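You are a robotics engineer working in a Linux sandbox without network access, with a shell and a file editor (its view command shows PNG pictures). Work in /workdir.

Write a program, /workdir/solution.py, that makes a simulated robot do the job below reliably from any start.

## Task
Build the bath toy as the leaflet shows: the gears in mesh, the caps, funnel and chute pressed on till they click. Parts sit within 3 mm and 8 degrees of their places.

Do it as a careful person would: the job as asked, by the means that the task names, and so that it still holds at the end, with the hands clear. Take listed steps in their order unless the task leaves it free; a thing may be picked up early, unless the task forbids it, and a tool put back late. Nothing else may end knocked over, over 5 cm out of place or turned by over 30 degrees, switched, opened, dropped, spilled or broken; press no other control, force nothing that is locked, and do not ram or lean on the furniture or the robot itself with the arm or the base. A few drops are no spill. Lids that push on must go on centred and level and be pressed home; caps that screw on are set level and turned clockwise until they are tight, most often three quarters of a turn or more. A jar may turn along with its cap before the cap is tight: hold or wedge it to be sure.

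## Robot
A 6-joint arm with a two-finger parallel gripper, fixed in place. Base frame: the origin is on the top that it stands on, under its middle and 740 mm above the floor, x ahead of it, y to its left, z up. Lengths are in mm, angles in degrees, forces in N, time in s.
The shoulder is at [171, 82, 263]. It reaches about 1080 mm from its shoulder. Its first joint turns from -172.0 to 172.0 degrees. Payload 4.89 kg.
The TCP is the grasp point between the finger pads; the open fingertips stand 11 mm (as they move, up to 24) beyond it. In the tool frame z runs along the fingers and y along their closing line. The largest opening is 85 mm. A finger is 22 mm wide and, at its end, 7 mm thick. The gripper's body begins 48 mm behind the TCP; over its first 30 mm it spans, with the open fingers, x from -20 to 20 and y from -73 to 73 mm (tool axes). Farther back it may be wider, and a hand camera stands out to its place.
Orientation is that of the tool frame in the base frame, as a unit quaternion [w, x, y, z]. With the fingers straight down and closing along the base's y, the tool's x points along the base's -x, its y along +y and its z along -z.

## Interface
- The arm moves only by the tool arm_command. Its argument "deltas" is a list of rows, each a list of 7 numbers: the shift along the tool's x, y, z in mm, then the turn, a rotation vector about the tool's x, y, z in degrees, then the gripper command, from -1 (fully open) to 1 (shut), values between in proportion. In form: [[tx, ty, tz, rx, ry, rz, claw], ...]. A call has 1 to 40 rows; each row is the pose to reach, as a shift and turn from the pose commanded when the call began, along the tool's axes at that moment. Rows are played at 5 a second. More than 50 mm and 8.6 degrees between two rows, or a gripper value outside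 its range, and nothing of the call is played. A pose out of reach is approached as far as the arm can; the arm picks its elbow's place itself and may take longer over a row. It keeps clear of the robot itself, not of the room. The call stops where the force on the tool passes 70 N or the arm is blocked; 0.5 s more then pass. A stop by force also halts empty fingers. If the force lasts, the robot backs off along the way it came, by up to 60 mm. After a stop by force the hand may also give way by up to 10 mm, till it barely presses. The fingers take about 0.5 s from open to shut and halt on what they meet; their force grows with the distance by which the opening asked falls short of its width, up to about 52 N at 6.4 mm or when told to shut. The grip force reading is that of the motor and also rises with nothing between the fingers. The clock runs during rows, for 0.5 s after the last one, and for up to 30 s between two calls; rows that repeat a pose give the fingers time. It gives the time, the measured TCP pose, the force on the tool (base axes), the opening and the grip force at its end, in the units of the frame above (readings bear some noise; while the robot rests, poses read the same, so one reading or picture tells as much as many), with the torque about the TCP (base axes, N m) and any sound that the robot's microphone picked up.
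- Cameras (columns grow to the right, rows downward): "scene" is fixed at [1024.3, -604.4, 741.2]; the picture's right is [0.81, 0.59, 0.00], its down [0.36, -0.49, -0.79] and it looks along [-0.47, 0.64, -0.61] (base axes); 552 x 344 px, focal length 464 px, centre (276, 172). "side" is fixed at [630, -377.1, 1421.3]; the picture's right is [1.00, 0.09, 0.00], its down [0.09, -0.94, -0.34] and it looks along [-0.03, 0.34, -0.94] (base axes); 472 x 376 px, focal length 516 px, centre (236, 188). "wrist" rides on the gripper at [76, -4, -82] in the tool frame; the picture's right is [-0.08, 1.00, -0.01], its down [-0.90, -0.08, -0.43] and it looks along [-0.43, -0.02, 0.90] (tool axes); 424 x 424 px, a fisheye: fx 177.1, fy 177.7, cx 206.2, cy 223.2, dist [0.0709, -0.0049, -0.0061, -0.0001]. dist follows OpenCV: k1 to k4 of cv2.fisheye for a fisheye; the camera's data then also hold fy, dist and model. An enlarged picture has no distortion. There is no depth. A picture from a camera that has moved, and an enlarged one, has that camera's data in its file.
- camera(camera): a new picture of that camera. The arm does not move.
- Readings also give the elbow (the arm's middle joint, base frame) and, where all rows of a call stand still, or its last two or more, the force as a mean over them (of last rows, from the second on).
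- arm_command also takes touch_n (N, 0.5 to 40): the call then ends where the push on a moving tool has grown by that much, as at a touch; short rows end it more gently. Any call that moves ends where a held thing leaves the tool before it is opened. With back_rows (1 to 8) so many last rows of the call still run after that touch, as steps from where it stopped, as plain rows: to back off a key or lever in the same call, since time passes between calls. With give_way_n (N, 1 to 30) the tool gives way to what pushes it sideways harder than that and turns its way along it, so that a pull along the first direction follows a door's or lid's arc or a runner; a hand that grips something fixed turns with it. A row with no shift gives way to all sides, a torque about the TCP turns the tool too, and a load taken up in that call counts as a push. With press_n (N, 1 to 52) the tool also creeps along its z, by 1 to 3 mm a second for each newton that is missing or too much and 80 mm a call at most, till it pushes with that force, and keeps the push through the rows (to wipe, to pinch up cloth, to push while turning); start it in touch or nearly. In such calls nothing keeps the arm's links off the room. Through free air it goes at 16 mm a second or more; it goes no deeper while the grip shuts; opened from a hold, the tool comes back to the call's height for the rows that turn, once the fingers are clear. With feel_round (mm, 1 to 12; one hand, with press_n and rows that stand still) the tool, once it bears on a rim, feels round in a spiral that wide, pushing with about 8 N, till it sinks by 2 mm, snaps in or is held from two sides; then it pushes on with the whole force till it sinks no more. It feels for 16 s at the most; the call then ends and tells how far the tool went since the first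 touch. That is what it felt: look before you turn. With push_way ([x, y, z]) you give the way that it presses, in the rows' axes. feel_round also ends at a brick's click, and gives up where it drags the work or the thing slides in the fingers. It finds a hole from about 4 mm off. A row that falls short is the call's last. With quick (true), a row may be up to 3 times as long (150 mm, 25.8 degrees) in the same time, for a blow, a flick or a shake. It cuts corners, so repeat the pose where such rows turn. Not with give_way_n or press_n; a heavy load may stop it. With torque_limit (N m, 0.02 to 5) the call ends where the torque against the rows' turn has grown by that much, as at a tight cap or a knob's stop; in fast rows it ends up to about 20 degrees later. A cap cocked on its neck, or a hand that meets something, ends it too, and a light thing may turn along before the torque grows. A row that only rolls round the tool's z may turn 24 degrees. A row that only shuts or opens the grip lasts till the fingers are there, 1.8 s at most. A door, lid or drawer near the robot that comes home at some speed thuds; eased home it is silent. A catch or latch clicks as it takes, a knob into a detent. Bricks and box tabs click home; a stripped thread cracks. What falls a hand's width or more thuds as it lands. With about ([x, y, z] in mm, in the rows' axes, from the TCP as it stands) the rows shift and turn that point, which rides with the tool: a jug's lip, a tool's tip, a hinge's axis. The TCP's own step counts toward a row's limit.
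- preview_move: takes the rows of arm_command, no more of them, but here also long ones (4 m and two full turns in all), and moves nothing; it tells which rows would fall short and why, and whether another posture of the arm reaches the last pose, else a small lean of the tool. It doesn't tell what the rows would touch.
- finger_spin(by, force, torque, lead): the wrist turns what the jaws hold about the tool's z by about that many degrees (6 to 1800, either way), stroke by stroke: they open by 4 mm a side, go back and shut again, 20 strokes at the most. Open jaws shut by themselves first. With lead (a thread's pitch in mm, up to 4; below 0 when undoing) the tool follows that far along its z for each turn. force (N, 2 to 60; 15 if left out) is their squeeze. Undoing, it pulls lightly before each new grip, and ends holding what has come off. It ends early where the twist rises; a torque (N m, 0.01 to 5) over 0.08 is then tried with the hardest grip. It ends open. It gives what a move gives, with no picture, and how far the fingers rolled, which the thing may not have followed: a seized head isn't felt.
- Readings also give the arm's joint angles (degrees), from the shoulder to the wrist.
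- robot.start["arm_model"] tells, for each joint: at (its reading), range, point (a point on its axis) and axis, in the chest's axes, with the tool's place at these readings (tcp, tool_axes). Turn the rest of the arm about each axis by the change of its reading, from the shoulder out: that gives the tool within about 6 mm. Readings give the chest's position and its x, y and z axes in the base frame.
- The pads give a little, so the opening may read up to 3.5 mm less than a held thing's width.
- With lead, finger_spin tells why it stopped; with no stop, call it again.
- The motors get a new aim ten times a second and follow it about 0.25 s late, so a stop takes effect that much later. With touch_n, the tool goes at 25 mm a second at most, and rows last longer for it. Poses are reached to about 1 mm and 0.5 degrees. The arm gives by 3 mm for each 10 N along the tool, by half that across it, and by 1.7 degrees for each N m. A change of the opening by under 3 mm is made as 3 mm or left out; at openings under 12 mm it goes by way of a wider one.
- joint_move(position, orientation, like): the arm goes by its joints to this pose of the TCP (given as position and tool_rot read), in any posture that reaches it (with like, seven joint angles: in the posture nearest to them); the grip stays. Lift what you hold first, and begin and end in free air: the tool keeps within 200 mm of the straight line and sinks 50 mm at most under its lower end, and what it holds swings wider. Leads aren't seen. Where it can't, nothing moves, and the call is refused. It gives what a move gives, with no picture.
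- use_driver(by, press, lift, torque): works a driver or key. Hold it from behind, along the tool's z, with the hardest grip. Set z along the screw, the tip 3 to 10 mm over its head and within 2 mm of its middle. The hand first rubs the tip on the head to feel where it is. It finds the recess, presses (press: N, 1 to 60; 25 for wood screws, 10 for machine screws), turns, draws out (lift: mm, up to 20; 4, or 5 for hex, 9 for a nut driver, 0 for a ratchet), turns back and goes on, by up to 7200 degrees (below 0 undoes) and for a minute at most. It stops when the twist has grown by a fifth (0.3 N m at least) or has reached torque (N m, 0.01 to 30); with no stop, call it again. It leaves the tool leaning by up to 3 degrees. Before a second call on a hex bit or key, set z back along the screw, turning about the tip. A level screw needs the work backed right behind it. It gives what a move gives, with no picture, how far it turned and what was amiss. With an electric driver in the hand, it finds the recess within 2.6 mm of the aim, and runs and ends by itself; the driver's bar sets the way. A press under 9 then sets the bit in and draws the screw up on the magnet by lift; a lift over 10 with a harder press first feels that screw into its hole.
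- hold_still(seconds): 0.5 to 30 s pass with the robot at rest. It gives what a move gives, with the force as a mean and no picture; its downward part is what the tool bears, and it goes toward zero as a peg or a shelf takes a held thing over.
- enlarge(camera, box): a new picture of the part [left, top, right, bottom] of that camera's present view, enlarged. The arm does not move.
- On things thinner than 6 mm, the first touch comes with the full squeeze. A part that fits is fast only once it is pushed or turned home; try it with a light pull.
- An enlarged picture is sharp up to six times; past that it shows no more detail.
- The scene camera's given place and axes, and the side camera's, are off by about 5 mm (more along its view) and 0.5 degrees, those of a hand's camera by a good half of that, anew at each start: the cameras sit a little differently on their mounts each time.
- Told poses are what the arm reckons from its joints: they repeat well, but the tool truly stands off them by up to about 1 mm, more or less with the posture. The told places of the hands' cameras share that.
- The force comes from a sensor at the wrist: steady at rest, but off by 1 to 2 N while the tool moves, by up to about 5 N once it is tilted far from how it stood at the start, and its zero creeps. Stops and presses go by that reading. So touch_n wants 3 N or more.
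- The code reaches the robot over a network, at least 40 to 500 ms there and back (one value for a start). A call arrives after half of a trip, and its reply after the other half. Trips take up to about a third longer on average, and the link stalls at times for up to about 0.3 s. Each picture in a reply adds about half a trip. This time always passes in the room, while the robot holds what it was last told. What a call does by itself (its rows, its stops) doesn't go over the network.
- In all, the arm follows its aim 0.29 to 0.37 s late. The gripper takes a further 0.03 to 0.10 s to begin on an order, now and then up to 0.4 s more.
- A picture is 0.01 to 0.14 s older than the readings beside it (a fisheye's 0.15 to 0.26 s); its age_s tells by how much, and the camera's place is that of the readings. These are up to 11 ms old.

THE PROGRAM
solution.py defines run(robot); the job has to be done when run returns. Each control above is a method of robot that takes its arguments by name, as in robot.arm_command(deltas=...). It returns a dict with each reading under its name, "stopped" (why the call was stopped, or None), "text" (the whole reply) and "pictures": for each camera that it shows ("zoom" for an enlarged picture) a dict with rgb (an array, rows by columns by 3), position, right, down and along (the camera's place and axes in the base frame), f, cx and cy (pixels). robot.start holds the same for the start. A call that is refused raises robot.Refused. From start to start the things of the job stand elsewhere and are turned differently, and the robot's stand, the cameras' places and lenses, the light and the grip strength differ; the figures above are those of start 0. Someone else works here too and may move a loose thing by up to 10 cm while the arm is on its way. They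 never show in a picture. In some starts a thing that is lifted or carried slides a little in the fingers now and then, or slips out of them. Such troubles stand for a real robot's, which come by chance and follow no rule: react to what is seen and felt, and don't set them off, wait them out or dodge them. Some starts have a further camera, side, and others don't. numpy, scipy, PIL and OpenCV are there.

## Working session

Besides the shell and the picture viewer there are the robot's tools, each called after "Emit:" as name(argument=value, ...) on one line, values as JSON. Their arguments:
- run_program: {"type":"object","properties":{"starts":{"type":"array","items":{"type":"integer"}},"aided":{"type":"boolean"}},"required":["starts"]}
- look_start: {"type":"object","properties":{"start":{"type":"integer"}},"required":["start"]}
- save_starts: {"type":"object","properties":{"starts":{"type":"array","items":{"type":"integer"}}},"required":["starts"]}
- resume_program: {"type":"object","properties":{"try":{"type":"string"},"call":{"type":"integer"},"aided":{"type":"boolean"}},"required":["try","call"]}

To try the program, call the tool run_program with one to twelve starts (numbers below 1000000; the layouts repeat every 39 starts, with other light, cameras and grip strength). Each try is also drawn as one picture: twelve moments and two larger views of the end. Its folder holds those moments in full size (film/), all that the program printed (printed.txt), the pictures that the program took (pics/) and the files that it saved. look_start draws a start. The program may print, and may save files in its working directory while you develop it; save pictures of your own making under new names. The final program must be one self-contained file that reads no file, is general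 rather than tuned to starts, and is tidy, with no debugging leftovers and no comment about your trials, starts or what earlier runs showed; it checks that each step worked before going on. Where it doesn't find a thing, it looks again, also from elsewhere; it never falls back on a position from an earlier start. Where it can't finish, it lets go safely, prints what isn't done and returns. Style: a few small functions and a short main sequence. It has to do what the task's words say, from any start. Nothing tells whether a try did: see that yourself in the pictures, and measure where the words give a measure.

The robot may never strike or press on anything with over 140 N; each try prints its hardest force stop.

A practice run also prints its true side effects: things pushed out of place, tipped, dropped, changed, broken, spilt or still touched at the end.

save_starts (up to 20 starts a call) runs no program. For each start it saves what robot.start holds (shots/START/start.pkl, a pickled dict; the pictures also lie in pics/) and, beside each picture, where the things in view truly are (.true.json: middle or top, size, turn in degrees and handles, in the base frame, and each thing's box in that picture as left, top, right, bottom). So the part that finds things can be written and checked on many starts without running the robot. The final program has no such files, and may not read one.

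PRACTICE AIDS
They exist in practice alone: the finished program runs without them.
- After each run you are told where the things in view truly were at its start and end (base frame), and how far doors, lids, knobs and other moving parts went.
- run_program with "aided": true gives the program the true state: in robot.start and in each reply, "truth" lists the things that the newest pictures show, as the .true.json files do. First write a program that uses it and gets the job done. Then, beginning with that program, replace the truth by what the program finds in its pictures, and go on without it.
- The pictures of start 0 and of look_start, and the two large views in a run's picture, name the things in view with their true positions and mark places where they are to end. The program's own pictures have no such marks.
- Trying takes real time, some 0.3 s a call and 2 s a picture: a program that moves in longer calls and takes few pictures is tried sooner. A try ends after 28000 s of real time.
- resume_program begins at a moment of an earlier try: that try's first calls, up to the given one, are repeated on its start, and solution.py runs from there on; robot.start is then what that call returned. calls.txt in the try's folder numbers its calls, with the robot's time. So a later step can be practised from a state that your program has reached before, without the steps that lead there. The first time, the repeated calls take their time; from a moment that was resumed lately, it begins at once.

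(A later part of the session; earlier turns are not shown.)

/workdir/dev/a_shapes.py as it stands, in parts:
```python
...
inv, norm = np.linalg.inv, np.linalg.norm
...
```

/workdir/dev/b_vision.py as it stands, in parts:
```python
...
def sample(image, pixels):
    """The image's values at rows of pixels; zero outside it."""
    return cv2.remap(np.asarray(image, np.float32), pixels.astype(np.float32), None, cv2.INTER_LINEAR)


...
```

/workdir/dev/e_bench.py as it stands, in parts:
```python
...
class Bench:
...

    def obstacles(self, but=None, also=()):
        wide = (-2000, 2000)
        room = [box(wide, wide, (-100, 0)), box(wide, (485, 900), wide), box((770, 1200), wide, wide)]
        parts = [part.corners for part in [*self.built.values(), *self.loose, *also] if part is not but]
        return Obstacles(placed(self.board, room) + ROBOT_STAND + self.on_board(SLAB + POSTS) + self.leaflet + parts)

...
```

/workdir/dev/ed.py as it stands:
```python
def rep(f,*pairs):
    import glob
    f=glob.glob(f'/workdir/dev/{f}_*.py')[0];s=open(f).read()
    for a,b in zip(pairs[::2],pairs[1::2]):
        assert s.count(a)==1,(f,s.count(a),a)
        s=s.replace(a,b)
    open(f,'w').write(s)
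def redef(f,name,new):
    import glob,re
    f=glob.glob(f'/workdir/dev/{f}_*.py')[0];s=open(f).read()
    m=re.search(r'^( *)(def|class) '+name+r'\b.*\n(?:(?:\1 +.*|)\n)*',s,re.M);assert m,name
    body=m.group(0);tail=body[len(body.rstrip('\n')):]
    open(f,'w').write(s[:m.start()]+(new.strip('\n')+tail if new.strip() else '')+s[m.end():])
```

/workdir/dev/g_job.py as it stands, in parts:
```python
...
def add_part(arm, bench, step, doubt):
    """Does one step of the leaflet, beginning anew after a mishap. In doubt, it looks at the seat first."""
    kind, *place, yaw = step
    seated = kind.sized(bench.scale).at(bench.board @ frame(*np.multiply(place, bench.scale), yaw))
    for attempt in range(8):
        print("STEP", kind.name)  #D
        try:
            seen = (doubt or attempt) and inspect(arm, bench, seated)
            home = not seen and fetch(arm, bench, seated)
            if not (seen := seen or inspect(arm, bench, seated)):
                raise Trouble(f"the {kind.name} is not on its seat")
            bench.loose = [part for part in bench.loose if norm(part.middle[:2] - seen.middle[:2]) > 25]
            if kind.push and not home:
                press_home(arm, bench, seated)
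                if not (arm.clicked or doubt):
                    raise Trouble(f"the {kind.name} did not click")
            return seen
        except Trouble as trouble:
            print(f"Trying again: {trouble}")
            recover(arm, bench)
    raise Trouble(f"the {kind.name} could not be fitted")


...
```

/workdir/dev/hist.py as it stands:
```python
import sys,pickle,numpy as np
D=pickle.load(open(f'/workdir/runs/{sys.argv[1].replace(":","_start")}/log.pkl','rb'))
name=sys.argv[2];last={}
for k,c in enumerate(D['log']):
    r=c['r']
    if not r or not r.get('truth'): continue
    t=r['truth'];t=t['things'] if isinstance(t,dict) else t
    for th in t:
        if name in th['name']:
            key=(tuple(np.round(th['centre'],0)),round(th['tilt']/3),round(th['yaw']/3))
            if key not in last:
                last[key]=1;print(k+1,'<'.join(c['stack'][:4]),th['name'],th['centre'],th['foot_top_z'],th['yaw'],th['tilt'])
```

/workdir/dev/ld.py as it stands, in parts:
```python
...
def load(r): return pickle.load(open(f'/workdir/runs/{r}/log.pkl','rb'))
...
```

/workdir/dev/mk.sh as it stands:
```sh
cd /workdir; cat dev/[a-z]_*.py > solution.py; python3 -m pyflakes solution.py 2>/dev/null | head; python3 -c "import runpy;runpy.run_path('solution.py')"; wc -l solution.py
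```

```bash
cd /workdir && grep -h -B1 'could not be lifted' runs/037*/trace.txt | grep '#' | cut -c1-190; grep -B9 'fingers missed' runs/037_start164/trace.txt | cut -c1-200; python3 - <<'E'
import pickle,glob,numpy as np,collections
K=collections.Counter();F=[]
for r in sorted(glob.glob('runs/03[257]_start*/log.pkl')):
    D=pickle.load(open(r,'rb'));sn=0
    for c in D['log']:
        if not c['r']: continue
        for k in c['r']: K[k[:40] if not k.startswith('stopped in') else 'stopped in']+=1
        if c['r'].get('heard'): K['H '+str(c['r']['heard'])+' '+'<'.join(c['stack'][1:3])]+=1
        if 'wrist_force' in c['r'] and 'press' not in c['stack'] and np.linalg.norm(c['r']['wrist_force'])>20: F.append((r[5:18],c['stack'][:3],c['r']['wrist_force']))
for k,v in K.most_common(): print(v,k)
print(F[:20])
E
```

```text
    #169 t199.1 play<line<take n17 {'touch_n': 10} p[530.4, -349.2, 91.9] f[0.4, 0.2, -0.4] g0.0 stopped in row 11: the held thing left the tool; the commanded pose is 
    #452 t556.6 play<line<take n17 {'touch_n': 10} p[703.2, -529.9, 105.4] f[0.3, -0.2, -0.9] g0.0 stopped in row 15: the held thing left the tool; the commanded pose is 
    #170 t225.4 play<line<take n20 {'touch_n': 10} p[285.5, -399.1, 124.2] f[0.0, 0.6, -0.9] g0.0 stopped in row 18: the held thing left the tool; the commanded pose is 
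    #124 t173.6 play<line<take n18 {'touch_n': 10} p[772.7, -143.0, 66.9] f[0.0, 0.5, -0.4] g0.0 stopped in row 9: the held thing left the tool; the commanded pose is  
  grip 36 12.0 [403. -95.  -4.]
    #205 t247.9 play<follow<fetch n6  p[279.2, -128.4, 121.7] f[0.4, 0.0, -1.3] g39.1  
    #206 t249.2 play<line<take n3  p[241.4, -110.5, 64.6] f[0.7, 0.4, -0.7] g39.1  
    #208 pic take<fetch
  last look [-0.4  0.2  0. ] 1.0
    #209 t251.6 play<line<settle n2  p[234.3, -107.7, 54.1] f[1.0, 0.6, 0.1] g39.1  
    #210 t254.0 play<line<take n8 {'touch_n': 6} p[215.7, -97.1, 23.9] f[0.6, 0.2, -0.1] g39.1  
    #211 t255.5 play<jaws<take n3  p[215.6, -97.1, 23.8] f[0.5, -0.1, 0.0] g25.2  
    #212 t257.1 play<jaws<take n3  p[215.6, -97.1, 23.8] f[0.6, -0.1, -0.1] g0.0  
Trying again: the fingers missed the cap
19273 stopped
19273 text
19273 truth
19273 pictures
13006 t
13006 position
13006 tool_rot
13006 wrist_force
13006 wrist_torque
13006 finger_gap
13006 grasp_force
13006 joint angles
13006 elbow
13006 chest position
13006 chest axes
9963 joints allow a turn about the tool's z o
5711 mean force
3144 every row is in reach
589 stopped in
183 heard
93 H snap press<mount
89 2.03 times; it has an f, cx and cy of it
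80 would fall short
71 2.06 times; it has an f, cx and cy of it
63 2.07 times; it has an f, cx and cy of it
53 2.05 times; it has an f, cx and cy of it
52 2.02 times; it has an f, cx and cy of it
52 H snap press<press_home
45 2.08 times; it has an f, cx and cy of it
44 the tool went since the first touch
43 2.09 times; it has an f, cx and cy of it
42 2.15 times; it has an f, cx and cy of it
40 2.11 times; it has an f, cx and cy of it
37 2.00 times; it has an f, cx and cy of it
37 1.91 times; it has an f, cx and cy of it
34 1.99 times; it has an f, cx and cy of it
34 2.16 times; it has an f, cx and cy of it
32 2.04 times; it has an f, cx and cy of it
31 1.92 times; it has an f, cx and cy of it
29 2.01 times; it has an f, cx and cy of it
29 2.10 times; it has an f, cx and cy of it
27 1.88 times; it has an f, cx and cy of it
26 1.96 times; it has an f, cx and cy of it
25 1.90 times; it has an f, cx and cy of it
25 1.97 times; it has an f, cx and cy of it
24 1.82 times; it has an f, cx and cy of it
23 2.12 times; it has an f, cx and cy of it
21 1.94 times; it has an f, cx and cy of it
20 H snap line<lower
20 2.13 times; it has an f, cx and cy of it
19 1.95 times; it has an f, cx and cy of it
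18 1.89 times; it has an f, cx and cy of it
17 1.87 times; it has an f, cx and cy of it
16 2.14 times; it has an f, cx and cy of it
16 1.93 times; it has an f, cx and cy of it
16 1.86 times; it has an f, cx and cy of it
15 2.17 times; it has an f, cx and cy of it
15 1.84 times; it has an f, cx and cy of it
15 1.83 times; it has an f, cx and cy of it
14 2.18 times; it has an f, cx and cy of it
14 1.77 times; it has an f, cx and cy of it
14 1.79 times; it has an f, cx and cy of it
13 2.77 times; it has an f, cx and cy of it
12 2.27 times; it has an f, cx and cy of it
12 2.79 times; it has an f, cx and cy of it
12 7.15 times; it has an f, cx and cy of it
11 7.39 times; it has an f, cx and cy of it
11 4.49 times; it has an f, cx and cy of it
10 3.16 times; it has an f, cx and cy of it
10 2.88 times; it has an f, cx and cy of it
10 2.52 times; it has an f, cx and cy of it
10 1.98 times; it has an f, cx and cy of it
10 3.26 times; it has an f, cx and cy of it
10 3.23 times; it has an f, cx and cy of it
10 7.20 times; it has an f, cx and cy of it
10 7.11 times; it has an f, cx and cy of it
9 2.99 times; it has an f, cx and cy of it
9 1.81 times; it has an f, cx and cy of it
9 4.17 times; it has an f, cx and cy of it
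9 2.66 times; it has an f, cx and cy of it
9 2.36 times; it has an f, cx and cy of it
9 3.95 times; it has an f, cx and cy of it
9 4.66 times; it has an f, cx and cy of it
9 2.39 times; it has an f, cx and cy of it
9 3.17 times; it has an f, cx and cy of it
8 4.13 times; it has an f, cx and cy of it
8 2.60 times; it has an f, cx and cy of it
8 7.06 times; it has an f, cx and cy of it
8 2.90 times; it has an f, cx and cy of it
8 2.38 times; it has an f, cx and cy of it
8 2.75 times; it has an f, cx and cy of it
8 2.94 times; it has an f, cx and cy of it
8 7.41 times; it has an f, cx and cy of it
8 2.80 times; it has an f, cx and cy of it
8 2.29 times; it has an f, cx and cy of it
8 1.85 times; it has an f, cx and cy of it
8 3.10 times; it has an f, cx and cy of it
8 3.27 times; it has an f, cx and cy of it
8 2.93 times; it has an f, cx and cy of it
8 7.14 times; it has an f, cx and cy of it
8 2.92 times; it has an f, cx and cy of it
8 5.09 times; it has an f, cx and cy of it
8 1.78 times; it has an f, cx and cy of it
8 4.46 times; it has an f, cx and cy of it
8 3.32 times; it has an f, cx and cy of it
8 3.31 times; it has an f, cx and cy of it
8 2.98 times; it has an f, cx and cy of it
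8 7.09 times; it has an f, cx and cy of it
7 3.00 times; it has an f, cx and cy of it
7 4.69 times; it has an f, cx and cy of it
7 H snap slip_on<mount
7 2.64 times; it has an f, cx and cy of it
7 3.33 times; it has an f, cx and cy of it
7 3.68 times; it has an f, cx and cy of it
7 4.10 times; it has an f, cx and cy of it
7 4.75 times; it has an f, cx and cy of it
7 3.52 times; it has an f, cx and cy of it
7 7.17 times; it has an f, cx and cy of it
7 3.30 times; it has an f, cx and cy of it
7 3.46 times; it has an f, cx and cy of it
7 3.55 times; it has an f, cx and cy of it
7 3.38 times; it has an f, cx and cy of it
7 5.32 times; it has an f, cx and cy of it
7 2.48 times; it has an f, cx and cy of it
7 2.95 times; it has an f, cx and cy of it
7 2.54 times; it has an f, cx and cy of it
7 2.40 times; it has an f, cx and cy of it
7 4.50 times; it has an f, cx and cy of it
7 4.01 times; it has an f, cx and cy of it
7 7.46 times; it has an f, cx and cy of it
7 4.72 times; it has an f, cx and cy of it
6 2.42 times; it has an f, cx and cy of it
6 4.18 times; it has an f, cx and cy of it
6 3.41 times; it has an f, cx and cy of it
6 7.19 times; it has an f, cx and cy of it
6 2.85 times; it has an f, cx and cy of it
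6 2.43 times; it has an f, cx and cy of it
6 2.83 times; it has an f, cx and cy of it
6 3.18 times; it has an f, cx and cy of it
6 4.22 times; it has an f, cx and cy of it
6 4.62 times; it has an f, cx and cy of it
6 3.70 times; it has an f, cx and cy of it
6 4.85 times; it has an f, cx and cy of it
6 3.12 times; it has an f, cx and cy of it
6 4.12 times; it has an f, cx and cy of it
6 3.49 times; it has an f, cx and cy of it
6 4.28 times; it has an f, cx and cy of it
6 3.63 times; it has an f, cx and cy of it
6 1.71 times; it has an f, cx and cy of it
6 1.70 times; it has an f, cx and cy of it
6 4.21 times; it has an f, cx and cy of it
6 4.70 times; it has an f, cx and cy of it
6 7.04 times; it has an f, cx and cy of it
6 4.24 times; it has an f, cx and cy of it
6 3.28 times; it has an f, cx and cy of it
6 3.02 times; it has an f, cx and cy of it
6 3.05 times; it has an f, cx and cy of it
6 5.48 times; it has an f, cx and cy of it
6 5.20 times; it has an f, cx and cy of it
6 3.36 times; it has an f, cx and cy of it
6 3.47 times; it has an f, cx and cy of it
6 2.89 times; it has an f, cx and cy of it
6 2.82 times; it has an f, cx and cy of it
6 4.52 times; it has an f, cx and cy of it
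6 H thud follow<bring
6 3.07 times; it has an f, cx and cy of it
6 4.89 times; it has an f, cx and cy of it
6 4.25 times; it has an f, cx and cy of it
6 2.32 times; it has an f, cx and cy of it
6 2.78 times; it has an f, cx and cy of it
6 2.73 times; it has an f, cx and cy of it
6 5.36 times; it has an f, cx and cy of it
6 3.66 times; it has an f, cx and cy of it
6 4.04 times; it has an f, cx and cy of it
6 4.40 times; it has an f, cx and cy of it
6 5.22 times; it has an f, cx and cy of it
6 3.45 times; it has an f, cx and cy of it
6 4.03 times; it has an f, cx and cy of it
6 5.19 times; it has an f, cx and cy of it
6 6.89 times; it has an f, cx and cy of it
6 3.11 times; it has an f, cx and cy of it
6 5.23 times; it has an f, cx and cy of it
6 2.50 times; it has an f, cx and cy of it
6 6.83 times; it has an f, cx and cy of it
6 4.96 times; it has an f, cx and cy of it
6 4.29 times; it has an f, cx and cy of it
6 4.84 times; it has an f, cx and cy of it
5 2.21 times; it has an f, cx and cy of it
5 4.77 times; it has an f, cx and cy of it
5 7.44 times; it has an f, cx and cy of it
5 2.87 times; it has an f, cx and cy of it
5 1.80 times; it has an f, cx and cy of it
5 2.65 times; it has an f, cx and cy of it
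5 4.38 times; it has an f, cx and cy of it
5 7.07 times; it has an f, cx and cy of it
5 5.53 times; it has an f, cx and cy of it
5 4.83 times; it has an f, cx and cy of it
5 H snap jaws<release
5 3.51 times; it has an f, cx and cy of it
5 2.22 times; it has an f, cx and cy of it
5 3.19 times; it has an f, cx and cy of it
5 3.04 times; it has an f, cx and cy of it
5 4.31 times; it has an f, cx and cy of it
5 7.23 times; it has an f, cx and cy of it
5 6.80 times; it has an f, cx and cy of it
5 2.84 times; it has an f, cx and cy of it
5 2.55 times; it has an f, cx and cy of it
5 4.19 times; it has an f, cx and cy of it
5 2.24 times; it has an f, cx and cy of it
5 3.58 times; it has an f, cx and cy of it
5 3.74 times; it has an f, cx and cy of it
5 3.54 times; it has an f, cx and cy of it
5 4.45 times; it has an f, cx and cy of it
5 4.80 times; it has an f, cx and cy of it
5 3.24 times; it has an f, cx and cy of it
5 4.35 times; it has an f, cx and cy of it
5 2.51 times; it has an f, cx and cy of it
5 3.34 times; it has an f, cx and cy of it
5 3.81 times; it has an f, cx and cy of it
5 3.21 times; it has an f, cx and cy of it
5 2.28 times; it has an f, cx and cy of it
5 4.48 times; it has an f, cx and cy of it
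5 3.67 times; it has an f, cx and cy of it
5 2.86 times; it has an f, cx and cy of it
5 3.75 times; it has an f, cx and cy of it
5 3.62 times; it has an f, cx and cy of it
5 1.72 times; it has an f, cx and cy of it
5 3.43 times; it has an f, cx and cy of it
5 4.79 times; it has an f, cx and cy of it
5 4.43 times; it has an f, cx and cy of it
5 5.16 times; it has an f, cx and cy of it
5 7.31 times; it has an f, cx and cy of it
5 2.34 times; it has an f, cx and cy of it
5 5.66 times; it has an f, cx and cy of it
5 5.38 times; it has an f, cx and cy of it
5 2.35 times; it has an f, cx and cy of it
5 2.91 times; it has an f, cx and cy of it
5 4.26 times; it has an f, cx and cy of it
5 6.68 times; it has an f, cx and cy of it
5 5.45 times; it has an f, cx and cy of it
5 1.76 times; it has an f, cx and cy of it
5 2.59 times; it has an f, cx and cy of it
5 5.24 times; it has an f, cx and cy of it
5 2.33 times; it has an f, cx and cy of it
4 2.25 times; it has an f, cx and cy of it
4 4.32 times; it has an f, cx and cy of it
4 3.57 times; it has an f, cx and cy of it
4 2.19 times; it has an f, cx and cy of it
4 3.01 times; it has an f, cx and cy of it
4 4.57 times; it has an f, cx and cy of it
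4 3.48 times; it has an f, cx and cy of it
4 3.03 times; it has an f, cx and cy of it
4 4.41 times; it has an f, cx and cy of it
4 4.87 times; it has an f, cx and cy of it
4 4.88 times; it has an f, cx and cy of it
4 6.57 times; it has an f, cx and cy of it
4 4.82 times; it has an f, cx and cy of it
4 out of reach, approached as far as the a
4 2.53 times; it has an f, cx and cy of it
4 2.20 times; it has an f, cx and cy of it
4 4.05 times; it has an f, cx and cy of it
4 2.96 times; it has an f, cx and cy of it
4 2.46 times; it has an f, cx and cy of it
4 5.04 times; it has an f, cx and cy of it
4 6.79 times; it has an f, cx and cy of it
4 4.81 times; it has an f, cx and cy of it
4 3.08 times; it has an f, cx and cy of it
4 1.48 times; it has an f, cx and cy of it
4 2.62 times; it has an f, cx and cy of it
4 4.02 times; it has an f, cx and cy of it
4 3.99 times; it has an f, cx and cy of it
4 2.76 times; it has an f, cx and cy of it
4 4.42 times; it has an f, cx and cy of it
4 6.82 times; it has an f, cx and cy of it
4 4.60 times; it has an f, cx and cy of it
4 3.14 times; it has an f, cx and cy of it
4 3.56 times; it has an f, cx and cy of it
4 2.41 times; it has an f, cx and cy of it
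4 4.16 times; it has an f, cx and cy of it
4 4.97 times; it has an f, cx and cy of it
4 5.05 times; it has an f, cx and cy of it
4 2.44 times; it has an f, cx and cy of it
4 2.71 times; it has an f, cx and cy of it
4 2.37 times; it has an f, cx and cy of it
4 5.15 times; it has an f, cx and cy of it
4 7.18 times; it has an f, cx and cy of it
4 3.50 times; it has an f, cx and cy of it
4 2.26 times; it has an f, cx and cy of it
4 2.97 times; it has an f, cx and cy of it
4 4.71 times; it has an f, cx and cy of it
4 3.92 times; it has an f, cx and cy of it
4 3.13 times; it has an f, cx and cy of it
4 5.51 times; it has an f, cx and cy of it
4 5.52 times; it has an f, cx and cy of it
4 3.96 times; it has an f, cx and cy of it
4 4.20 times; it has an f, cx and cy of it
4 2.81 times; it has an f, cx and cy of it
4 4.47 times; it has an f, cx and cy of it
4 7.43 times; it has an f, cx and cy of it
4 2.69 times; it has an f, cx and cy of it
4 6.90 times; it has an f, cx and cy of it
4 4.14 times; it has an f, cx and cy of it
4 4.74 times; it has an f, cx and cy of it
4 5.02 times; it has an f, cx and cy of it
4 7.00 times; it has an f, cx and cy of it
4 3.73 times; it has an f, cx and cy of it
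3 1.49 times; it has an f, cx and cy of it
3 3.15 times; it has an f, cx and cy of it
3 4.95 times; it has an f, cx and cy of it
3 5.90 times; it has an f, cx and cy of it
3 5.39 times; it has an f, cx and cy of it
3 3.85 times; it has an f, cx and cy of it
3 1.44 times; it has an f, cx and cy of it
3 4.91 times; it has an f, cx and cy of it
3 6.19 times; it has an f, cx and cy of it
3 3.71 times; it has an f, cx and cy of it
3 3.89 times; it has an f, cx and cy of it
3 1.40 times; it has an f, cx and cy of it
3 4.30 times; it has an f, cx and cy of it
3 5.49 times; it has an f, cx and cy of it
3 5.01 times; it has an f, cx and cy of it
3 2.61 times; it has an f, cx and cy of it
3 4.59 times; it has an f, cx and cy of it
3 2.47 times; it has an f, cx and cy of it
3 3.40 times; it has an f, cx and cy of it
3 5.18 times; it has an f, cx and cy of it
3 5.26 times; it has an f, cx and cy of it
3 2.70 times; it has an f, cx and cy of it
3 3.77 times; it has an f, cx and cy of it
3 3.93 times; it has an f, cx and cy of it
3 7.37 times; it has an f, cx and cy of it
3 7.16 times; it has an f, cx and cy of it
3 4.73 times; it has an f, cx and cy of it
3 2.56 times; it has an f, cx and cy of it
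3 4.33 times; it has an f, cx and cy of it
3 2.58 times; it has an f, cx and cy of it
3 3.84 times; it has an f, cx and cy of it
3 3.09 times; it has an f, cx and cy of it
3 3.06 times; it has an f, cx and cy of it
3 2.45 times; it has an f, cx and cy of it
3 1.38 times; it has an f, cx and cy of it
3 6.71 times; it has an f, cx and cy of it
3 7.01 times; it has an f, cx and cy of it
3 3.20 times; it has an f, cx and cy of it
3 6.42 times; it has an f, cx and cy of it
3 6.17 times; it has an f, cx and cy of it
3 4.34 times; it has an f, cx and cy of it
3 2.68 times; it has an f, cx and cy of it
3 6.61 times; it has an f, cx and cy of it
3 2.31 times; it has an f, cx and cy of it
3 4.64 times; it has an f, cx and cy of it
3 3.60 times; it has an f, cx and cy of it
3 5.70 times; it has an f, cx and cy of it
3 3.35 times; it has an f, cx and cy of it
3 2.63 times; it has an f, cx and cy of it
3 1.47 times; it has an f, cx and cy of it
3 3.44 times; it has an f, cx and cy of it
3 7.82 times; it has an f, cx and cy of it
3 5.44 times; it has an f, cx and cy of it
3 5.42 times; it has an f, cx and cy of it
3 3.98 times; it has an f, cx and cy of it
3 5.12 times; it has an f, cx and cy of it
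3 7.12 times; it has an f, cx and cy of it
3 7.47 times; it has an f, cx and cy of it
3 3.78 times; it has an f, cx and cy of it
3 5.34 times; it has an f, cx and cy of it
3 4.76 times; it has an f, cx and cy of it
3 2.49 times; it has an f, cx and cy of it
3 7.72 times; it has an f, cx and cy of it
3 4.93 times; it has an f, cx and cy of it
3 6.51 times; it has an f, cx and cy of it
3 2.30 times; it has an f, cx and cy of it
3 4.61 times; it has an f, cx and cy of it
3 4.86 times; it has an f, cx and cy of it
3 7.38 times; it has an f, cx and cy of it
3 4.99 times; it has an f, cx and cy of it
3 7.26 times; it has an f, cx and cy of it
2 2.23 times; it has an f, cx and cy of it
2 5.37 times; it has an f, cx and cy of it
2 7.42 times; it has an f, cx and cy of it
2 2.72 times; it has an f, cx and cy of it
2 2.74 times; it has an f, cx and cy of it
2 3.69 times; it has an f, cx and cy of it
2 4.90 times; it has an f, cx and cy of it
2 3.39 times; it has an f, cx and cy of it
2 4.08 times; it has an f, cx and cy of it
2 5.00 times; it has an f, cx and cy of it
2 5.43 times; it has an f, cx and cy of it
2 3.29 times; it has an f, cx and cy of it
2 3.82 times; it has an f, cx and cy of it
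2 1.36 times; it has an f, cx and cy of it
2 4.54 times; it has an f, cx and cy of it
2 6.81 times; it has an f, cx and cy of it
2 5.30 times; it has an f, cx and cy of it
2 4.63 times; it has an f, cx and cy of it
2 5.29 times; it has an f, cx and cy of it
2 4.39 times; it has an f, cx and cy of it
2 5.25 times; it has an f, cx and cy of it
2 7.21 times; it has an f, cx and cy of it
2 5.17 times; it has an f, cx and cy of it
2 4.68 times; it has an f, cx and cy of it
2 4.98 times; it has an f, cx and cy of it
2 4.23 times; it has an f, cx and cy of it
2 7.03 times; it has an f, cx and cy of it
2 5.13 times; it has an f, cx and cy of it
2 1.31 times; it has an f, cx and cy of it
2 1.63 times; it has an f, cx and cy of it
2 3.76 times; it has an f, cx and cy of it
2 3.97 times; it has an f, cx and cy of it
2 1.69 times; it has an f, cx and cy of it
2 4.92 times; it has an f, cx and cy of it
2 6.43 times; it has an f, cx and cy of it
2 2.57 times; it has an f, cx and cy of it
2 2.67 times; it has an f, cx and cy of it
2 6.32 times; it has an f, cx and cy of it
2 4.44 times; it has an f, cx and cy of it
2 6.64 times; it has an f, cx and cy of it
2 3.88 times; it has an f, cx and cy of it
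2 6.97 times; it has an f, cx and cy of it
2 4.65 times; it has an f, cx and cy of it
2 1.54 times; it has an f, cx and cy of it
2 3.22 times; it has an f, cx and cy of it
2 4.37 times; it has an f, cx and cy of it
2 4.94 times; it has an f, cx and cy of it
2 7.58 times; it has an f, cx and cy of it
2 4.09 times; it has an f, cx and cy of it
2 4.27 times; it has an f, cx and cy of it
2 6.92 times; it has an f, cx and cy of it
2 1.51 times; it has an f, cx and cy of it
2 3.65 times; it has an f, cx and cy of it
2 5.50 times; it has an f, cx and cy of it
2 3.72 times; it has an f, cx and cy of it
2 1.41 times; it has an f, cx and cy of it
2 1.75 times; it has an f, cx and cy of it
2 3.94 times; it has an f, cx and cy of it
2 4.11 times; it has an f, cx and cy of it
2 7.05 times; it has an f, cx and cy of it
2 4.56 times; it has an f, cx and cy of it
2 5.33 times; it has an f, cx and cy of it
2 3.91 times; it has an f, cx and cy of it
2 5.35 times; it has an f, cx and cy of it
2 6.94 times; it has an f, cx and cy of it
2 6.78 times; it has an f, cx and cy of it
2 7.22 times; it has an f, cx and cy of it
2 1.65 times; it has an f, cx and cy of it
2 6.93 times; it has an f, cx and cy of it
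2 6.72 times; it has an f, cx and cy of it
2 4.51 times; it has an f, cx and cy of it
2 6.84 times; it has an f, cx and cy of it
2 6.96 times; it has an f, cx and cy of it
2 4.67 times; it has an f, cx and cy of it
2 3.59 times; it has an f, cx and cy of it
2 3.61 times; it has an f, cx and cy of it
2 3.79 times; it has an f, cx and cy of it
2 7.49 times; it has an f, cx and cy of it
2 5.92 times; it has an f, cx and cy of it
2 7.86 times; it has an f, cx and cy of it
2 3.86 times; it has an f, cx and cy of it
2 7.61 times; it has an f, cx and cy of it
2 3.42 times; it has an f, cx and cy of it
2 7.68 times; it has an f, cx and cy of it
2 6.62 times; it has an f, cx and cy of it
2 4.15 times; it has an f, cx and cy of it
2 5.62 times; it has an f, cx and cy of it
2 6.45 times; it has an f, cx and cy of it
2 5.84 times; it has an f, cx and cy of it
1 4.36 times; it has an f, cx and cy of it
1 5.95 times; it has an f, cx and cy of it
1 6.21 times; it has an f, cx and cy of it
1 6.85 times; it has an f, cx and cy of it
1 6.86 times; it has an f, cx and cy of it
1 6.70 times; it has an f, cx and cy of it
1 5.56 times; it has an f, cx and cy of it
1 7.54 times; it has an f, cx and cy of it
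1 5.57 times; it has an f, cx and cy of it
1 1.73 times; it has an f, cx and cy of it
1 6.25 times; it has an f, cx and cy of it
1 6.67 times; it has an f, cx and cy of it
1 6.37 times; it has an f, cx and cy of it
1 6.76 times; it has an f, cx and cy of it
1 6.49 times; it has an f, cx and cy of it
1 4.00 times; it has an f, cx and cy of it
1 7.02 times; it has an f, cx and cy of it
1 3.53 times; it has an f, cx and cy of it
1 1.67 times; it has an f, cx and cy of it
1 1.68 times; it has an f, cx and cy of it
1 5.69 times; it has an f, cx and cy of it
1 6.11 times; it has an f, cx and cy of it
1 1.33 times; it has an f, cx and cy of it
1 6.22 times; it has an f, cx and cy of it
1 6.05 times; it has an f, cx and cy of it
1 6.31 times; it has an f, cx and cy of it
1 6.65 times; it has an f, cx and cy of it
1 3.25 times; it has an f, cx and cy of it
1 3.80 times; it has an f, cx and cy of it
1 7.60 times; it has an f, cx and cy of it
1 7.29 times; it has an f, cx and cy of it
1 5.03 times; it has an f, cx and cy of it
1 7.45 times; it has an f, cx and cy of it
1 7.67 times; it has an f, cx and cy of it
1 7.79 times; it has an f, cx and cy of it
1 1.74 times; it has an f, cx and cy of it
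1 5.10 times; it has an f, cx and cy of it
1 4.55 times; it has an f, cx and cy of it
1 5.31 times; it has an f, cx and cy of it
1 7.25 times; it has an f, cx and cy of it
1 5.71 times; it has an f, cx and cy of it
1 3.64 times; it has an f, cx and cy of it
1 4.06 times; it has an f, cx and cy of it
1 5.85 times; it has an f, cx and cy of it
1 3.83 times; it has an f, cx and cy of it
1 5.81 times; it has an f, cx and cy of it
1 6.08 times; it has an f, cx and cy of it
1 5.75 times; it has an f, cx and cy of it
1 5.73 times; it has an f, cx and cy of it
1 6.98 times; it has an f, cx and cy of it
1 1.32 times; it has an f, cx and cy of it
1 1.46 times; it has an f, cx and cy of it
1 7.32 times; it has an f, cx and cy of it
1 6.48 times; it has an f, cx and cy of it
1 5.11 times; it has an f, cx and cy of it
1 1.52 times; it has an f, cx and cy of it
1 7.10 times; it has an f, cx and cy of it
1 7.33 times; it has an f, cx and cy of it
1 6.44 times; it has an f, cx and cy of it
1 7.34 times; it has an f, cx and cy of it
1 6.46 times; it has an f, cx and cy of it
1 6.06 times; it has an f, cx and cy of it
1 1.56 times; it has an f, cx and cy of it
1 5.07 times; it has an f, cx and cy of it
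1 7.88 times; it has an f, cx and cy of it
1 5.83 times; it has an f, cx and cy of it
1 5.47 times; it has an f, cx and cy of it
1 5.54 times; it has an f, cx and cy of it
1 5.55 times; it has an f, cx and cy of it
1 1.53 times; it has an f, cx and cy of it
1 5.74 times; it has an f, cx and cy of it
1 5.68 times; it has an f, cx and cy of it
1 7.80 times; it has an f, cx and cy of it
1 7.57 times; it has an f, cx and cy of it
1 5.77 times; it has an f, cx and cy of it
1 4.07 times; it has an f, cx and cy of it
1 6.58 times; it has an f, cx and cy of it
1 1.43 times; it has an f, cx and cy of it
1 7.24 times; it has an f, cx and cy of it
1 4.78 times; it has an f, cx and cy of it
1 7.35 times; it has an f, cx and cy of it
1 5.63 times; it has an f, cx and cy of it
1 7.51 times; it has an f, cx and cy of it
1 5.21 times; it has an f, cx and cy of it
1 7.48 times; it has an f, cx and cy of it
1 6.87 times; it has an f, cx and cy of it
1 4.53 times; it has an f, cx and cy of it
[]
```

```bash
cd /workdir && python3 dev/hist.py 037:164 cap | sed -n 1,9p | cut -c1-140; python3 - <<'E'
import pickle,glob,numpy as np,collections
K=collections.Counter()
for r in sorted(glob.glob('runs/03[257]_start*/log.pkl')):
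    D=pickle.load(open(r,'rb'))
    for k,c in enumerate(D['log'],1):
        if not c['r']: continue
        for key in c['r']:
            if 'leant' in key or 'out of reach' in key or 'blocked' in key: print(r[5:18],k,c['stack'][1:4],key[:20],str(c['r'][key])[:80])
        if c['r'].get('heard') and 'snap' not in c['r']['heard']: K[str(c['r']['heard'])+' '+'<'.join(c['stack'][1:3])]+=1
print(K)
E
grep -h 'fingers missed' runs/0[23]*/trace.txt | sort | uniq -c
```

```text
1 play<line<rise<find_board hub cap [501.0, -163.0, 5.0] [-4.0, 14.0] -108.0 0
1 play<line<rise<find_board hub cap [279.0, -291.0, 5.0] [-4.0, 14.0] -125.0 0
1 play<line<rise<find_board hub cap [210.0, -95.0, 5.0] [-4.0, 14.0] -153.0 0
209 play<line<settle<take hub cap [230.0, -39.0, 5.0] [-4.0, 14.0] -153.0 0
253 play<jaws<take<fetch hub cap [280.0, -291.0, 5.0] [-4.0, 14.0] -125.0 0
256 play<line<take<fetch hub cap [280.0, -291.0, 6.0] [-3.0, 14.0] -125.0 0
257 play<line<take<fetch hub cap [279.0, -290.0, 103.0] [94.0, 112.0] -125.0 0
259 play<follow<bring<mount hub cap [440.0, -293.0, 101.0] [92.0, 110.0] -113.0 0
260 play<line<bring<mount hub cap [440.0, -294.0, 83.0] [74.0, 92.0] -113.0 0
032_start40/l 551 ['follow', 'go_look', 'scan'] out of reach, approa row 17 (row 17: the arm would meet the robot's body; short by 5.0 mm and 4.0 deg
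032_start40/l 957 ['follow', 'go_look', 'scan'] out of reach, approa row 17 (row 17: the arm would meet the robot's body; short by 5.0 mm and 4.0 deg
035_start146/ 296 ['line', 'take', 'fetch'] out of reach, approa row 14 (row 14: the arm would meet the robot's body; short by 8.0 mm and 0.0 deg
035_start146/ 297 ['line', 'rise', 'recover'] out of reach, approa row 1 (row 1: the arm would meet the robot's body; short by 13.0 mm and 0.0 degr
Counter({'thud follow<bring': 6})
      2 Trying TIP failed the fingers missed the paddle wheel
      1 Trying again: the fingers missed the cap
      1 Trying again: the fingers missed the chute
      1 Trying again: the fingers missed the paddle wheel
```

```bash
cd /workdir && python3 - <<'E'
exec(open('dev/ed.py').read())
rep('g','''        except Trouble as trouble:
            print(f"Trying again''','''        except (Trouble, arm.robot.Refused) as trouble:
            print(f"Trying again''','''    except Trouble as trouble:
        left =''','''    except (Trouble, robot.Refused) as trouble:
        left =''')
rep('e','''    def obstacles(self, but=None, also=()):
''','''    def obstacles(self, but=None, also=()):
        """The table, the walls behind and beside it, the robot's stand and all that is known to be on the table."""
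''')
import random;random.seed(1)
S=random.sample(range(1000,999999),36);print(S,[s%39 for s in S])
E
sh dev/mk.sh
```

```text
[141891, 597853, 889598, 842235, 801875, 67172, 268459, 124646, 520501, 798926, 472325, 496185, 684244, 399055, 828036, 221153, 99418, 512554, 30724, 937710, 877363, 409744, 454789, 637944, 800308, 805423, 3208, 730633, 468022, 280267, 757589, 841775, 240874, 620869, 992188, 108192] [9, 22, 8, 30, 35, 14, 22, 2, 7, 11, 35, 27, 28, 7, 27, 23, 7, 16, 31, 33, 19, 10, 10, 21, 28, 34, 10, 7, 22, 13, 14, 38, 10, 28, 28, 6]
1424 solution.py
```

Emit:
run_program(starts=[141891,597853,889598,842235,801875,67172,124646,798926,280267,512554,937710,805423], aided=true)

```text
start 141891: the program ran to its end; ended at 934 s after 562 calls; force stops 0; side effects: none; picture: runs/038_start141891/film.png
truly, at the start (base frame, mm): paddle wheel middle [746.0, -517.0, 14.0], turned -43.0 degrees; large gear middle [582.0, -534.0, 14.0], turned 143.0 degrees; small gear middle [711.0, -367.0, 14.0], turned 107.0 degrees; hub cap middle [576.0, -386.0, 5.0], turned -20.0 degrees; hub cap middle [183.0, -318.0, 5.0], turned 177.0 degrees; hub cap middle [235.0, -198.0, 5.0], turned -81.0 degrees; toy funnel middle [364.0, -512.0, 12.0], turned 4.0 degrees; water chute middle [399.0, -159.0, 11.0], turned 62.0 degrees; leaflet middle [467.0, -711.0, 131.0], turned 169.0 degrees
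truly, at the end (base frame, mm): paddle wheel middle [467.0, -372.0, 33.0], turned -69.0 degrees; large gear middle [418.0, -346.0, 33.0], turned 147.0 degrees; small gear middle [371.0, -382.0, 33.0], turned 82.0 degrees; hub cap middle [419.0, -346.0, 60.0], turned -26.0 degrees; hub cap middle [467.0, -372.0, 60.0], turned -159.0 degrees; hub cap middle [372.0, -382.0, 60.0], turned -72.0 degrees; toy funnel middle [477.0, -446.0, 31.0], turned 170.0 degrees; water chute middle [482.0, -302.0, 30.0], turned 170.0 degrees; leaflet middle [467.0, -711.0, 131.0], turned 169.0 degrees
Trying again: the large gear could not be lifted
Trying again: stopped in row 15: the held thing left the tool; the commanded pose is now the measured one
The bath toy is built. cpu 28

start 597853: the program ran to its end; ended at 939 s after 578 calls; force stops 0; side effects: none; picture: runs/038_start597853/film.png
truly, at the start (base frame, mm): paddle wheel middle [823.0, -366.0, 8.0], turned -14.0 degrees; large gear middle [281.0, -286.0, 8.0], turned 170.0 degrees; small gear middle [788.0, -268.0, 8.0], turned -79.0 degrees; hub cap middle [608.0, -253.0, 0.0], turned -65.0 degrees; hub cap middle [115.0, -280.0, 0.0], turned -9.0 degrees; hub cap middle [97.0, -315.0, 0.0], turned -46.0 degrees; toy funnel middle [660.0, -148.0, 6.0], turned 9.0 degrees; water chute middle [517.0, -119.0, 5.0], turned -119.0 degrees
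truly, at the end (base frame, mm): paddle wheel middle [522.0, -258.0, 26.0], turned -31.0 degrees; large gear middle [473.0, -244.0, 26.0], turned -179.0 degrees; small gear middle [437.0, -285.0, 26.0], turned -108.0 degrees; hub cap middle [522.0, -259.0, 51.0], turned -65.0 degrees; hub cap middle [473.0, -244.0, 51.0], turned 47.0 degrees; hub cap middle [437.0, -285.0, 51.0], turned -12.0 degrees; toy funnel middle [544.0, -324.0, 24.0], turned -179.0 degrees; water chute middle [523.0, -193.0, 23.0], turned -179.0 degrees; leaflet middle [385.0, -542.0, 121.0], turned -177.0 degrees
Trying again: the small gear has moved
Trying again: stopped in row 11: the held thing left the tool; the commanded pose is now the measured one
The bath toy is built. cpu 26

start 889598: the program ran to its end; ended at 819 s after 478 calls; force stops 0; side effects: none; picture: runs/038_start889598/film.png
truly, at the start (base frame, mm): paddle wheel middle [308.0, -153.0, 15.0], turned 38.0 degrees; large gear middle [642.0, -155.0, 15.0], turned 146.0 degrees; small gear middle [777.0, -404.0, 15.0], turned 174.0 degrees; hub cap middle [501.0, -163.0, 5.0], turned -108.0 degrees; hub cap middle [279.0, -291.0, 5.0], turned -125.0 degrees; hub cap middle [210.0, -95.0, 5.0], turned -153.0 degrees; toy funnel middle [201.0, -424.0, 13.0], turned -145.0 degrees; water chute middle [776.0, -561.0, 11.0], turned -13.0 degrees; leaflet middle [426.0, -663.0, 134.0], turned 165.0 degrees
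truly, at the end (base frame, mm): paddle wheel middle [489.0, -323.0, 34.0], turned 33.0 degrees; large gear middle [439.0, -294.0, 34.0], turned 123.0 degrees; small gear middle [390.0, -330.0, 34.0], turned 172.0 degrees; hub cap middle [489.0, -322.0, 62.0], turned -120.0 degrees; hub cap middle [390.0, -330.0, 62.0], turned -119.0 degrees; hub cap middle [439.0, -294.0, 62.0], turned -157.0 degrees; toy funnel middle [497.0, -399.0, 32.0], turned 168.0 degrees; water chute middle [506.0, -252.0, 31.0], turned 168.0 degrees; leaflet middle [426.0, -663.0, 134.0], turned 165.0 degrees
The bath toy is built. cpu 15

start 842235: the program ran to its end; ended at 611 s after 465 calls; force stops 0; side effects: none; picture: runs/038_start842235/film.png
truly, at the start (base frame, mm): paddle wheel middle [360.0, -390.0, 11.0], turned -153.0 degrees; large gear middle [956.0, -129.0, 11.0], turned 5.0 degrees; small gear middle [762.0, -281.0, 11.0], turned -73.0 degrees; hub cap middle [502.0, 17.0, 2.0], turned -75.0 degrees; hub cap middle [743.0, -187.0, 2.0], turned -75.0 degrees; hub cap middle [698.0, -48.0, 2.0], turned -65.0 degrees; toy funnel middle [533.0, -322.0, 9.0], turned -166.0 degrees; water chute middle [375.0, -180.0, 8.0], turned -104.0 degrees; leaflet middle [619.0, 157.0, 118.0], turned -6.0 degrees
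truly, at the end (base frame, mm): paddle wheel middle [524.0, -185.0, 29.0], turned -133.0 degrees; large gear middle [576.0, -200.0, 29.0], turned -24.0 degrees; small gear middle [612.0, -156.0, 29.0], turned -70.0 degrees; hub cap middle [575.0, -199.0, 55.0], turned -99.0 degrees; hub cap middle [612.0, -155.0, 55.0], turned -77.0 degrees; hub cap middle [524.0, -185.0, 55.0], turned -78.0 degrees; toy funnel middle [499.0, -118.0, 27.0], turned 3.0 degrees; water chute middle [525.0, -254.0, 26.0], turned 2.0 degrees; leaflet middle [619.0, 157.0, 118.0], turned -6.0 degrees
Trying again: stopped in row 10: the held thing left the tool; the commanded pose is now the measured one
The bath toy is built. cpu 19

start 801875: the program ran to its end; ended at 630 s after 458 calls; force stops 0; side effects: none; picture: runs/038_start801875/film.png
truly, at the start (base frame, mm): paddle wheel middle [18.0, 423.0, 11.0], turned 144.0 degrees; large gear middle [260.0, 625.0, 11.0], turned -64.0 degrees; small gear middle [115.0, 880.0, 11.0], turned -83.0 degrees; hub cap middle [293.0, 298.0, 1.0], turned 135.0 degrees; hub cap middle [72.0, 797.0, 1.0], turned 142.0 degrees; hub cap middle [12.0, 838.0, 1.0], turned -79.0 degrees; toy funnel middle [320.0, 458.0, 9.0], turned -82.0 degrees; water chute middle [122.0, 463.0, 8.0], turned 6.0 degrees
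truly, at the end (base frame, mm): paddle wheel middle [117.0, 558.0, 29.0], turned 148.0 degrees; large gear middle [122.0, 612.0, 29.0], turned -54.0 degrees; small gear middle [71.0, 640.0, 29.0], turned -73.0 degrees; hub cap middle [121.0, 612.0, 56.0], turned 169.0 degrees; hub cap middle [70.0, 640.0, 56.0], turned 142.0 degrees; hub cap middle [117.0, 558.0, 56.0], turned -88.0 degrees; toy funnel middle [54.0, 521.0, 27.0], turned 103.0 degrees; water chute middle [185.0, 571.0, 26.0], turned 103.0 degrees; leaflet middle [-192.0, 503.0, 131.0], turned 106.0 degrees
Trying again: the small gear could not be lifted
The bath toy is built. cpu 20

start 67172: the program ran to its end; ended at 760 s after 477 calls; force stops 0; side effects: none; picture: runs/038_start67172/film.png
truly, at the start (base frame, mm): paddle wheel middle [408.0, -117.0, 12.0], turned 179.0 degrees; large gear middle [929.0, -27.0, 12.0], turned -149.0 degrees; small gear middle [717.0, 74.0, 12.0], turned 116.0 degrees; hub cap middle [825.0, -83.0, 3.0], turned 103.0 degrees; hub cap middle [561.0, -279.0, 3.0], turned -96.0 degrees; hub cap middle [323.0, -288.0, 3.0], turned 32.0 degrees; toy funnel middle [375.0, 67.0, 10.0], turned -108.0 degrees; water chute middle [677.0, -255.0, 9.0], turned 3.0 degrees
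truly, at the end (base frame, mm): paddle wheel middle [638.0, -116.0, 31.0], turned -168.0 degrees; large gear middle [583.0, -109.0, 31.0], turned -168.0 degrees; small gear middle [552.0, -160.0, 31.0], turned 102.0 degrees; hub cap middle [637.0, -116.0, 58.0], turned 96.0 degrees; hub cap middle [552.0, -160.0, 58.0], turned -87.0 degrees; hub cap middle [582.0, -109.0, 58.0], turned 64.0 degrees; toy funnel middle [673.0, -181.0, 29.0], turned -169.0 degrees; water chute middle [626.0, -46.0, 28.0], turned -169.0 degrees; leaflet middle [527.0, -464.0, 128.0], turned -163.0 degrees
Trying again: the cap has moved
The bath toy is built. cpu 23

start 124646: the program ran to its end; ended at 714 s after 468 calls; force stops 0; side effects: none; picture: runs/038_start124646/film.png
truly, at the start (base frame, mm): paddle wheel middle [782.0, -450.0, 7.0], turned -93.0 degrees; large gear middle [720.0, -355.0, 7.0], turned -126.0 degrees; small gear middle [312.0, -345.0, 7.0], turned 170.0 degrees; hub cap middle [362.0, -561.0, -1.0], turned -55.0 degrees; hub cap middle [299.0, -451.0, -1.0], turned 131.0 degrees; hub cap middle [329.0, -170.0, -1.0], turned 78.0 degrees; toy funnel middle [571.0, -220.0, 5.0], turned 173.0 degrees; water chute middle [77.0, -341.0, 4.0], turned 173.0 degrees
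truly, at the end (base frame, mm): paddle wheel middle [499.0, -418.0, 24.0], turned -113.0 degrees; large gear middle [457.0, -392.0, 24.0], turned -150.0 degrees; small gear middle [412.0, -420.0, 24.0], turned 165.0 degrees; hub cap middle [413.0, -420.0, 48.0], turned -43.0 degrees; hub cap middle [457.0, -392.0, 49.0], turned 148.0 degrees; hub cap middle [498.0, -418.0, 48.0], turned 62.0 degrees; toy funnel middle [502.0, -484.0, 22.0], turned 165.0 degrees; water chute middle [516.0, -357.0, 21.0], turned 165.0 degrees; leaflet middle [347.0, -709.0, 128.0], turned 170.0 degrees
The bath toy is built. cpu 16

start 798926: the program ran to its end; ended at 661 s after 467 calls; force stops 0; side effects: none; picture: runs/038_start798926/film.png
truly, at the start (base frame, mm): paddle wheel middle [749.0, -491.0, 13.0], turned 146.0 degrees; large gear middle [364.0, -423.0, 13.0], turned 136.0 degrees; small gear middle [687.0, -344.0, 13.0], turned 152.0 degrees; hub cap middle [335.0, -186.0, 4.0], turned -153.0 degrees; hub cap middle [571.0, -700.0, 4.0], turned 61.0 degrees; hub cap middle [547.0, -548.0, 4.0], turned -21.0 degrees; toy funnel middle [416.0, -54.0, 11.0], turned -130.0 degrees; water chute middle [213.0, -101.0, 10.0], turned 153.0 degrees; leaflet middle [827.0, -232.0, 131.0], turned -63.0 degrees
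truly, at the end (base frame, mm): paddle wheel middle [478.0, -271.0, 32.0], turned 165.0 degrees; large gear middle [490.0, -326.0, 32.0], turned 145.0 degrees; small gear middle [550.0, -338.0, 32.0], turned 151.0 degrees; hub cap middle [478.0, -271.0, 60.0], turned -153.0 degrees; hub cap middle [491.0, -326.0, 60.0], turned 79.0 degrees; hub cap middle [550.0, -337.0, 60.0], turned -6.0 degrees; toy funnel middle [529.0, -213.0, 30.0], turned -59.0 degrees; water chute middle [415.0, -306.0, 29.0], turned -59.0 degrees; leaflet middle [827.0, -232.0, 131.0], turned -63.0 degrees
The bath toy is built. cpu 16

start 280267: the program ran to its end; ended at 546 s after 415 calls; force stops 0; side effects: none; picture: runs/038_start280267/film.png
truly, at the start (base frame, mm): paddle wheel middle [910.0, 62.0, 13.0], turned 110.0 degrees; large gear middle [525.0, 70.0, 13.0], turned 115.0 degrees; small gear middle [322.0, -188.0, 13.0], turned 82.0 degrees; hub cap middle [768.0, 41.0, 4.0], turned -127.0 degrees; hub cap middle [726.0, -165.0, 4.0], turned 81.0 degrees; hub cap middle [365.0, -53.0, 4.0], turned 159.0 degrees; toy funnel middle [788.0, -97.0, 11.0], turned -81.0 degrees; water chute middle [973.0, -60.0, 10.0], turned -154.0 degrees
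truly, at the end (base frame, mm): paddle wheel middle [632.0, -59.0, 32.0], turned 101.0 degrees; large gear middle [578.0, -57.0, 32.0], turned 104.0 degrees; small gear middle [552.0, -108.0, 32.0], turned 86.0 degrees; hub cap middle [632.0, -60.0, 58.0], turned -131.0 degrees; hub cap middle [578.0, -57.0, 58.0], turned 90.0 degrees; hub cap middle [552.0, -108.0, 58.0], turned 159.0 degrees; toy funnel middle [671.0, -121.0, 30.0], turned -165.0 degrees; water chute middle [617.0, 8.0, 29.0], turned -165.0 degrees; leaflet middle [588.0, -403.0, 136.0], turned -162.0 degrees
The bath toy is built. cpu 17

start 512554: the program ran to its end; ended at 620 s after 446 calls; force stops 0; side effects: none; picture: runs/038_start512554/film.png
truly, at the start (base frame, mm): paddle wheel middle [851.0, 349.0, 14.0], turned -146.0 degrees; large gear middle [839.0, 178.0, 14.0], turned -114.0 degrees; small gear middle [348.0, 82.0, 14.0], turned 132.0 degrees; hub cap middle [740.0, 204.0, 5.0], turned 97.0 degrees; hub cap middle [353.0, -61.0, 5.0], turned 111.0 degrees; hub cap middle [298.0, -157.0, 5.0], turned 118.0 degrees; toy funnel middle [408.0, 30.0, 12.0], turned -81.0 degrees; water chute middle [458.0, 278.0, 11.0], turned -140.0 degrees; leaflet middle [687.0, -145.0, 128.0], turned -147.0 degrees
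truly, at the end (base frame, mm): paddle wheel middle [579.0, 159.0, 31.0], turned -149.0 degrees; large gear middle [530.0, 148.0, 31.0], turned -100.0 degrees; small gear middle [520.0, 95.0, 31.0], turned 118.0 degrees; hub cap middle [579.0, 160.0, 56.0], turned 89.0 degrees; hub cap middle [520.0, 95.0, 56.0], turned 128.0 degrees; hub cap middle [530.0, 148.0, 56.0], turned 153.0 degrees; toy funnel middle [630.0, 115.0, 29.0], turned -148.0 degrees; water chute middle [547.0, 216.0, 28.0], turned -149.0 degrees; leaflet middle [687.0, -145.0, 128.0], turned -147.0 degrees
The bath toy is built. cpu 21

start 937710: the program ran to its end; ended at 796 s after 588 calls; force stops 0; side effects: none; picture: runs/038_start937710/film.png
truly, at the start (base frame, mm): paddle wheel middle [330.0, -331.0, 15.0], turned -85.0 degrees; large gear middle [302.0, -130.0, 15.0], turned 136.0 degrees; small gear middle [389.0, -804.0, 15.0], turned -103.0 degrees; hub cap middle [193.0, -368.0, 6.0], turned 17.0 degrees; hub cap middle [457.0, -851.0, 6.0], turned -71.0 degrees; hub cap middle [381.0, -670.0, 6.0], turned -97.0 degrees; toy funnel middle [430.0, -214.0, 13.0], turned 3.0 degrees; water chute middle [514.0, -420.0, 12.0], turned 60.0 degrees; leaflet middle [703.0, -518.0, 134.0], turned -81.0 degrees
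truly, at the end (base frame, mm): paddle wheel middle [350.0, -476.0, 31.0], turned -83.0 degrees; large gear middle [341.0, -524.0, 31.0], turned 121.0 degrees; small gear middle [385.0, -554.0, 31.0], turned -80.0 degrees; hub cap middle [351.0, -476.0, 55.0], turned 28.0 degrees; hub cap middle [385.0, -554.0, 55.0], turned -112.0 degrees; hub cap middle [342.0, -524.0, 55.0], turned -91.0 degrees; toy funnel middle [410.0, -448.0, 30.0], turned -83.0 degrees; water chute middle [288.0, -482.0, 29.0], turned -83.0 degrees; leaflet middle [703.0, -518.0, 134.0], turned -81.0 degrees
Trying again: stopped in row 16: the held thing left the tool; the commanded pose is now the measured one
Trying again: the cap could not be lifted
The bath toy is built. cpu 34

start 805423: the program ran to its end; ended at 656 s after 474 calls; force stops 0; side effects: none; picture: runs/038_start805423/film.png
truly, at the start (base frame, mm): paddle wheel middle [306.0, -458.0, 17.0], turned 65.0 degrees; large gear middle [460.0, -465.0, 17.0], turned -92.0 degrees; small gear middle [699.0, -482.0, 17.0], turned 150.0 degrees; hub cap middle [257.0, -64.0, 7.0], turned 176.0 degrees; hub cap middle [929.0, -184.0, 7.0], turned -139.0 degrees; hub cap middle [836.0, -305.0, 7.0], turned 134.0 degrees; toy funnel middle [304.0, -285.0, 15.0], turned -12.0 degrees; water chute middle [173.0, -267.0, 14.0], turned 15.0 degrees
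truly, at the end (base frame, mm): paddle wheel middle [474.0, -300.0, 36.0], turned 70.0 degrees; large gear middle [522.0, -326.0, 36.0], turned -78.0 degrees; small gear middle [570.0, -292.0, 36.0], turned 167.0 degrees; hub cap middle [570.0, -292.0, 63.0], turned 166.0 degrees; hub cap middle [473.0, -299.0, 63.0], turned -157.0 degrees; hub cap middle [522.0, -327.0, 63.0], turned 125.0 degrees; toy funnel middle [466.0, -224.0, 34.0], turned -12.0 degrees; water chute middle [456.0, -369.0, 33.0], turned -12.0 degrees; leaflet middle [525.0, -30.0, 126.0], turned -22.0 degrees
The bath toy is built. cpu 20
```

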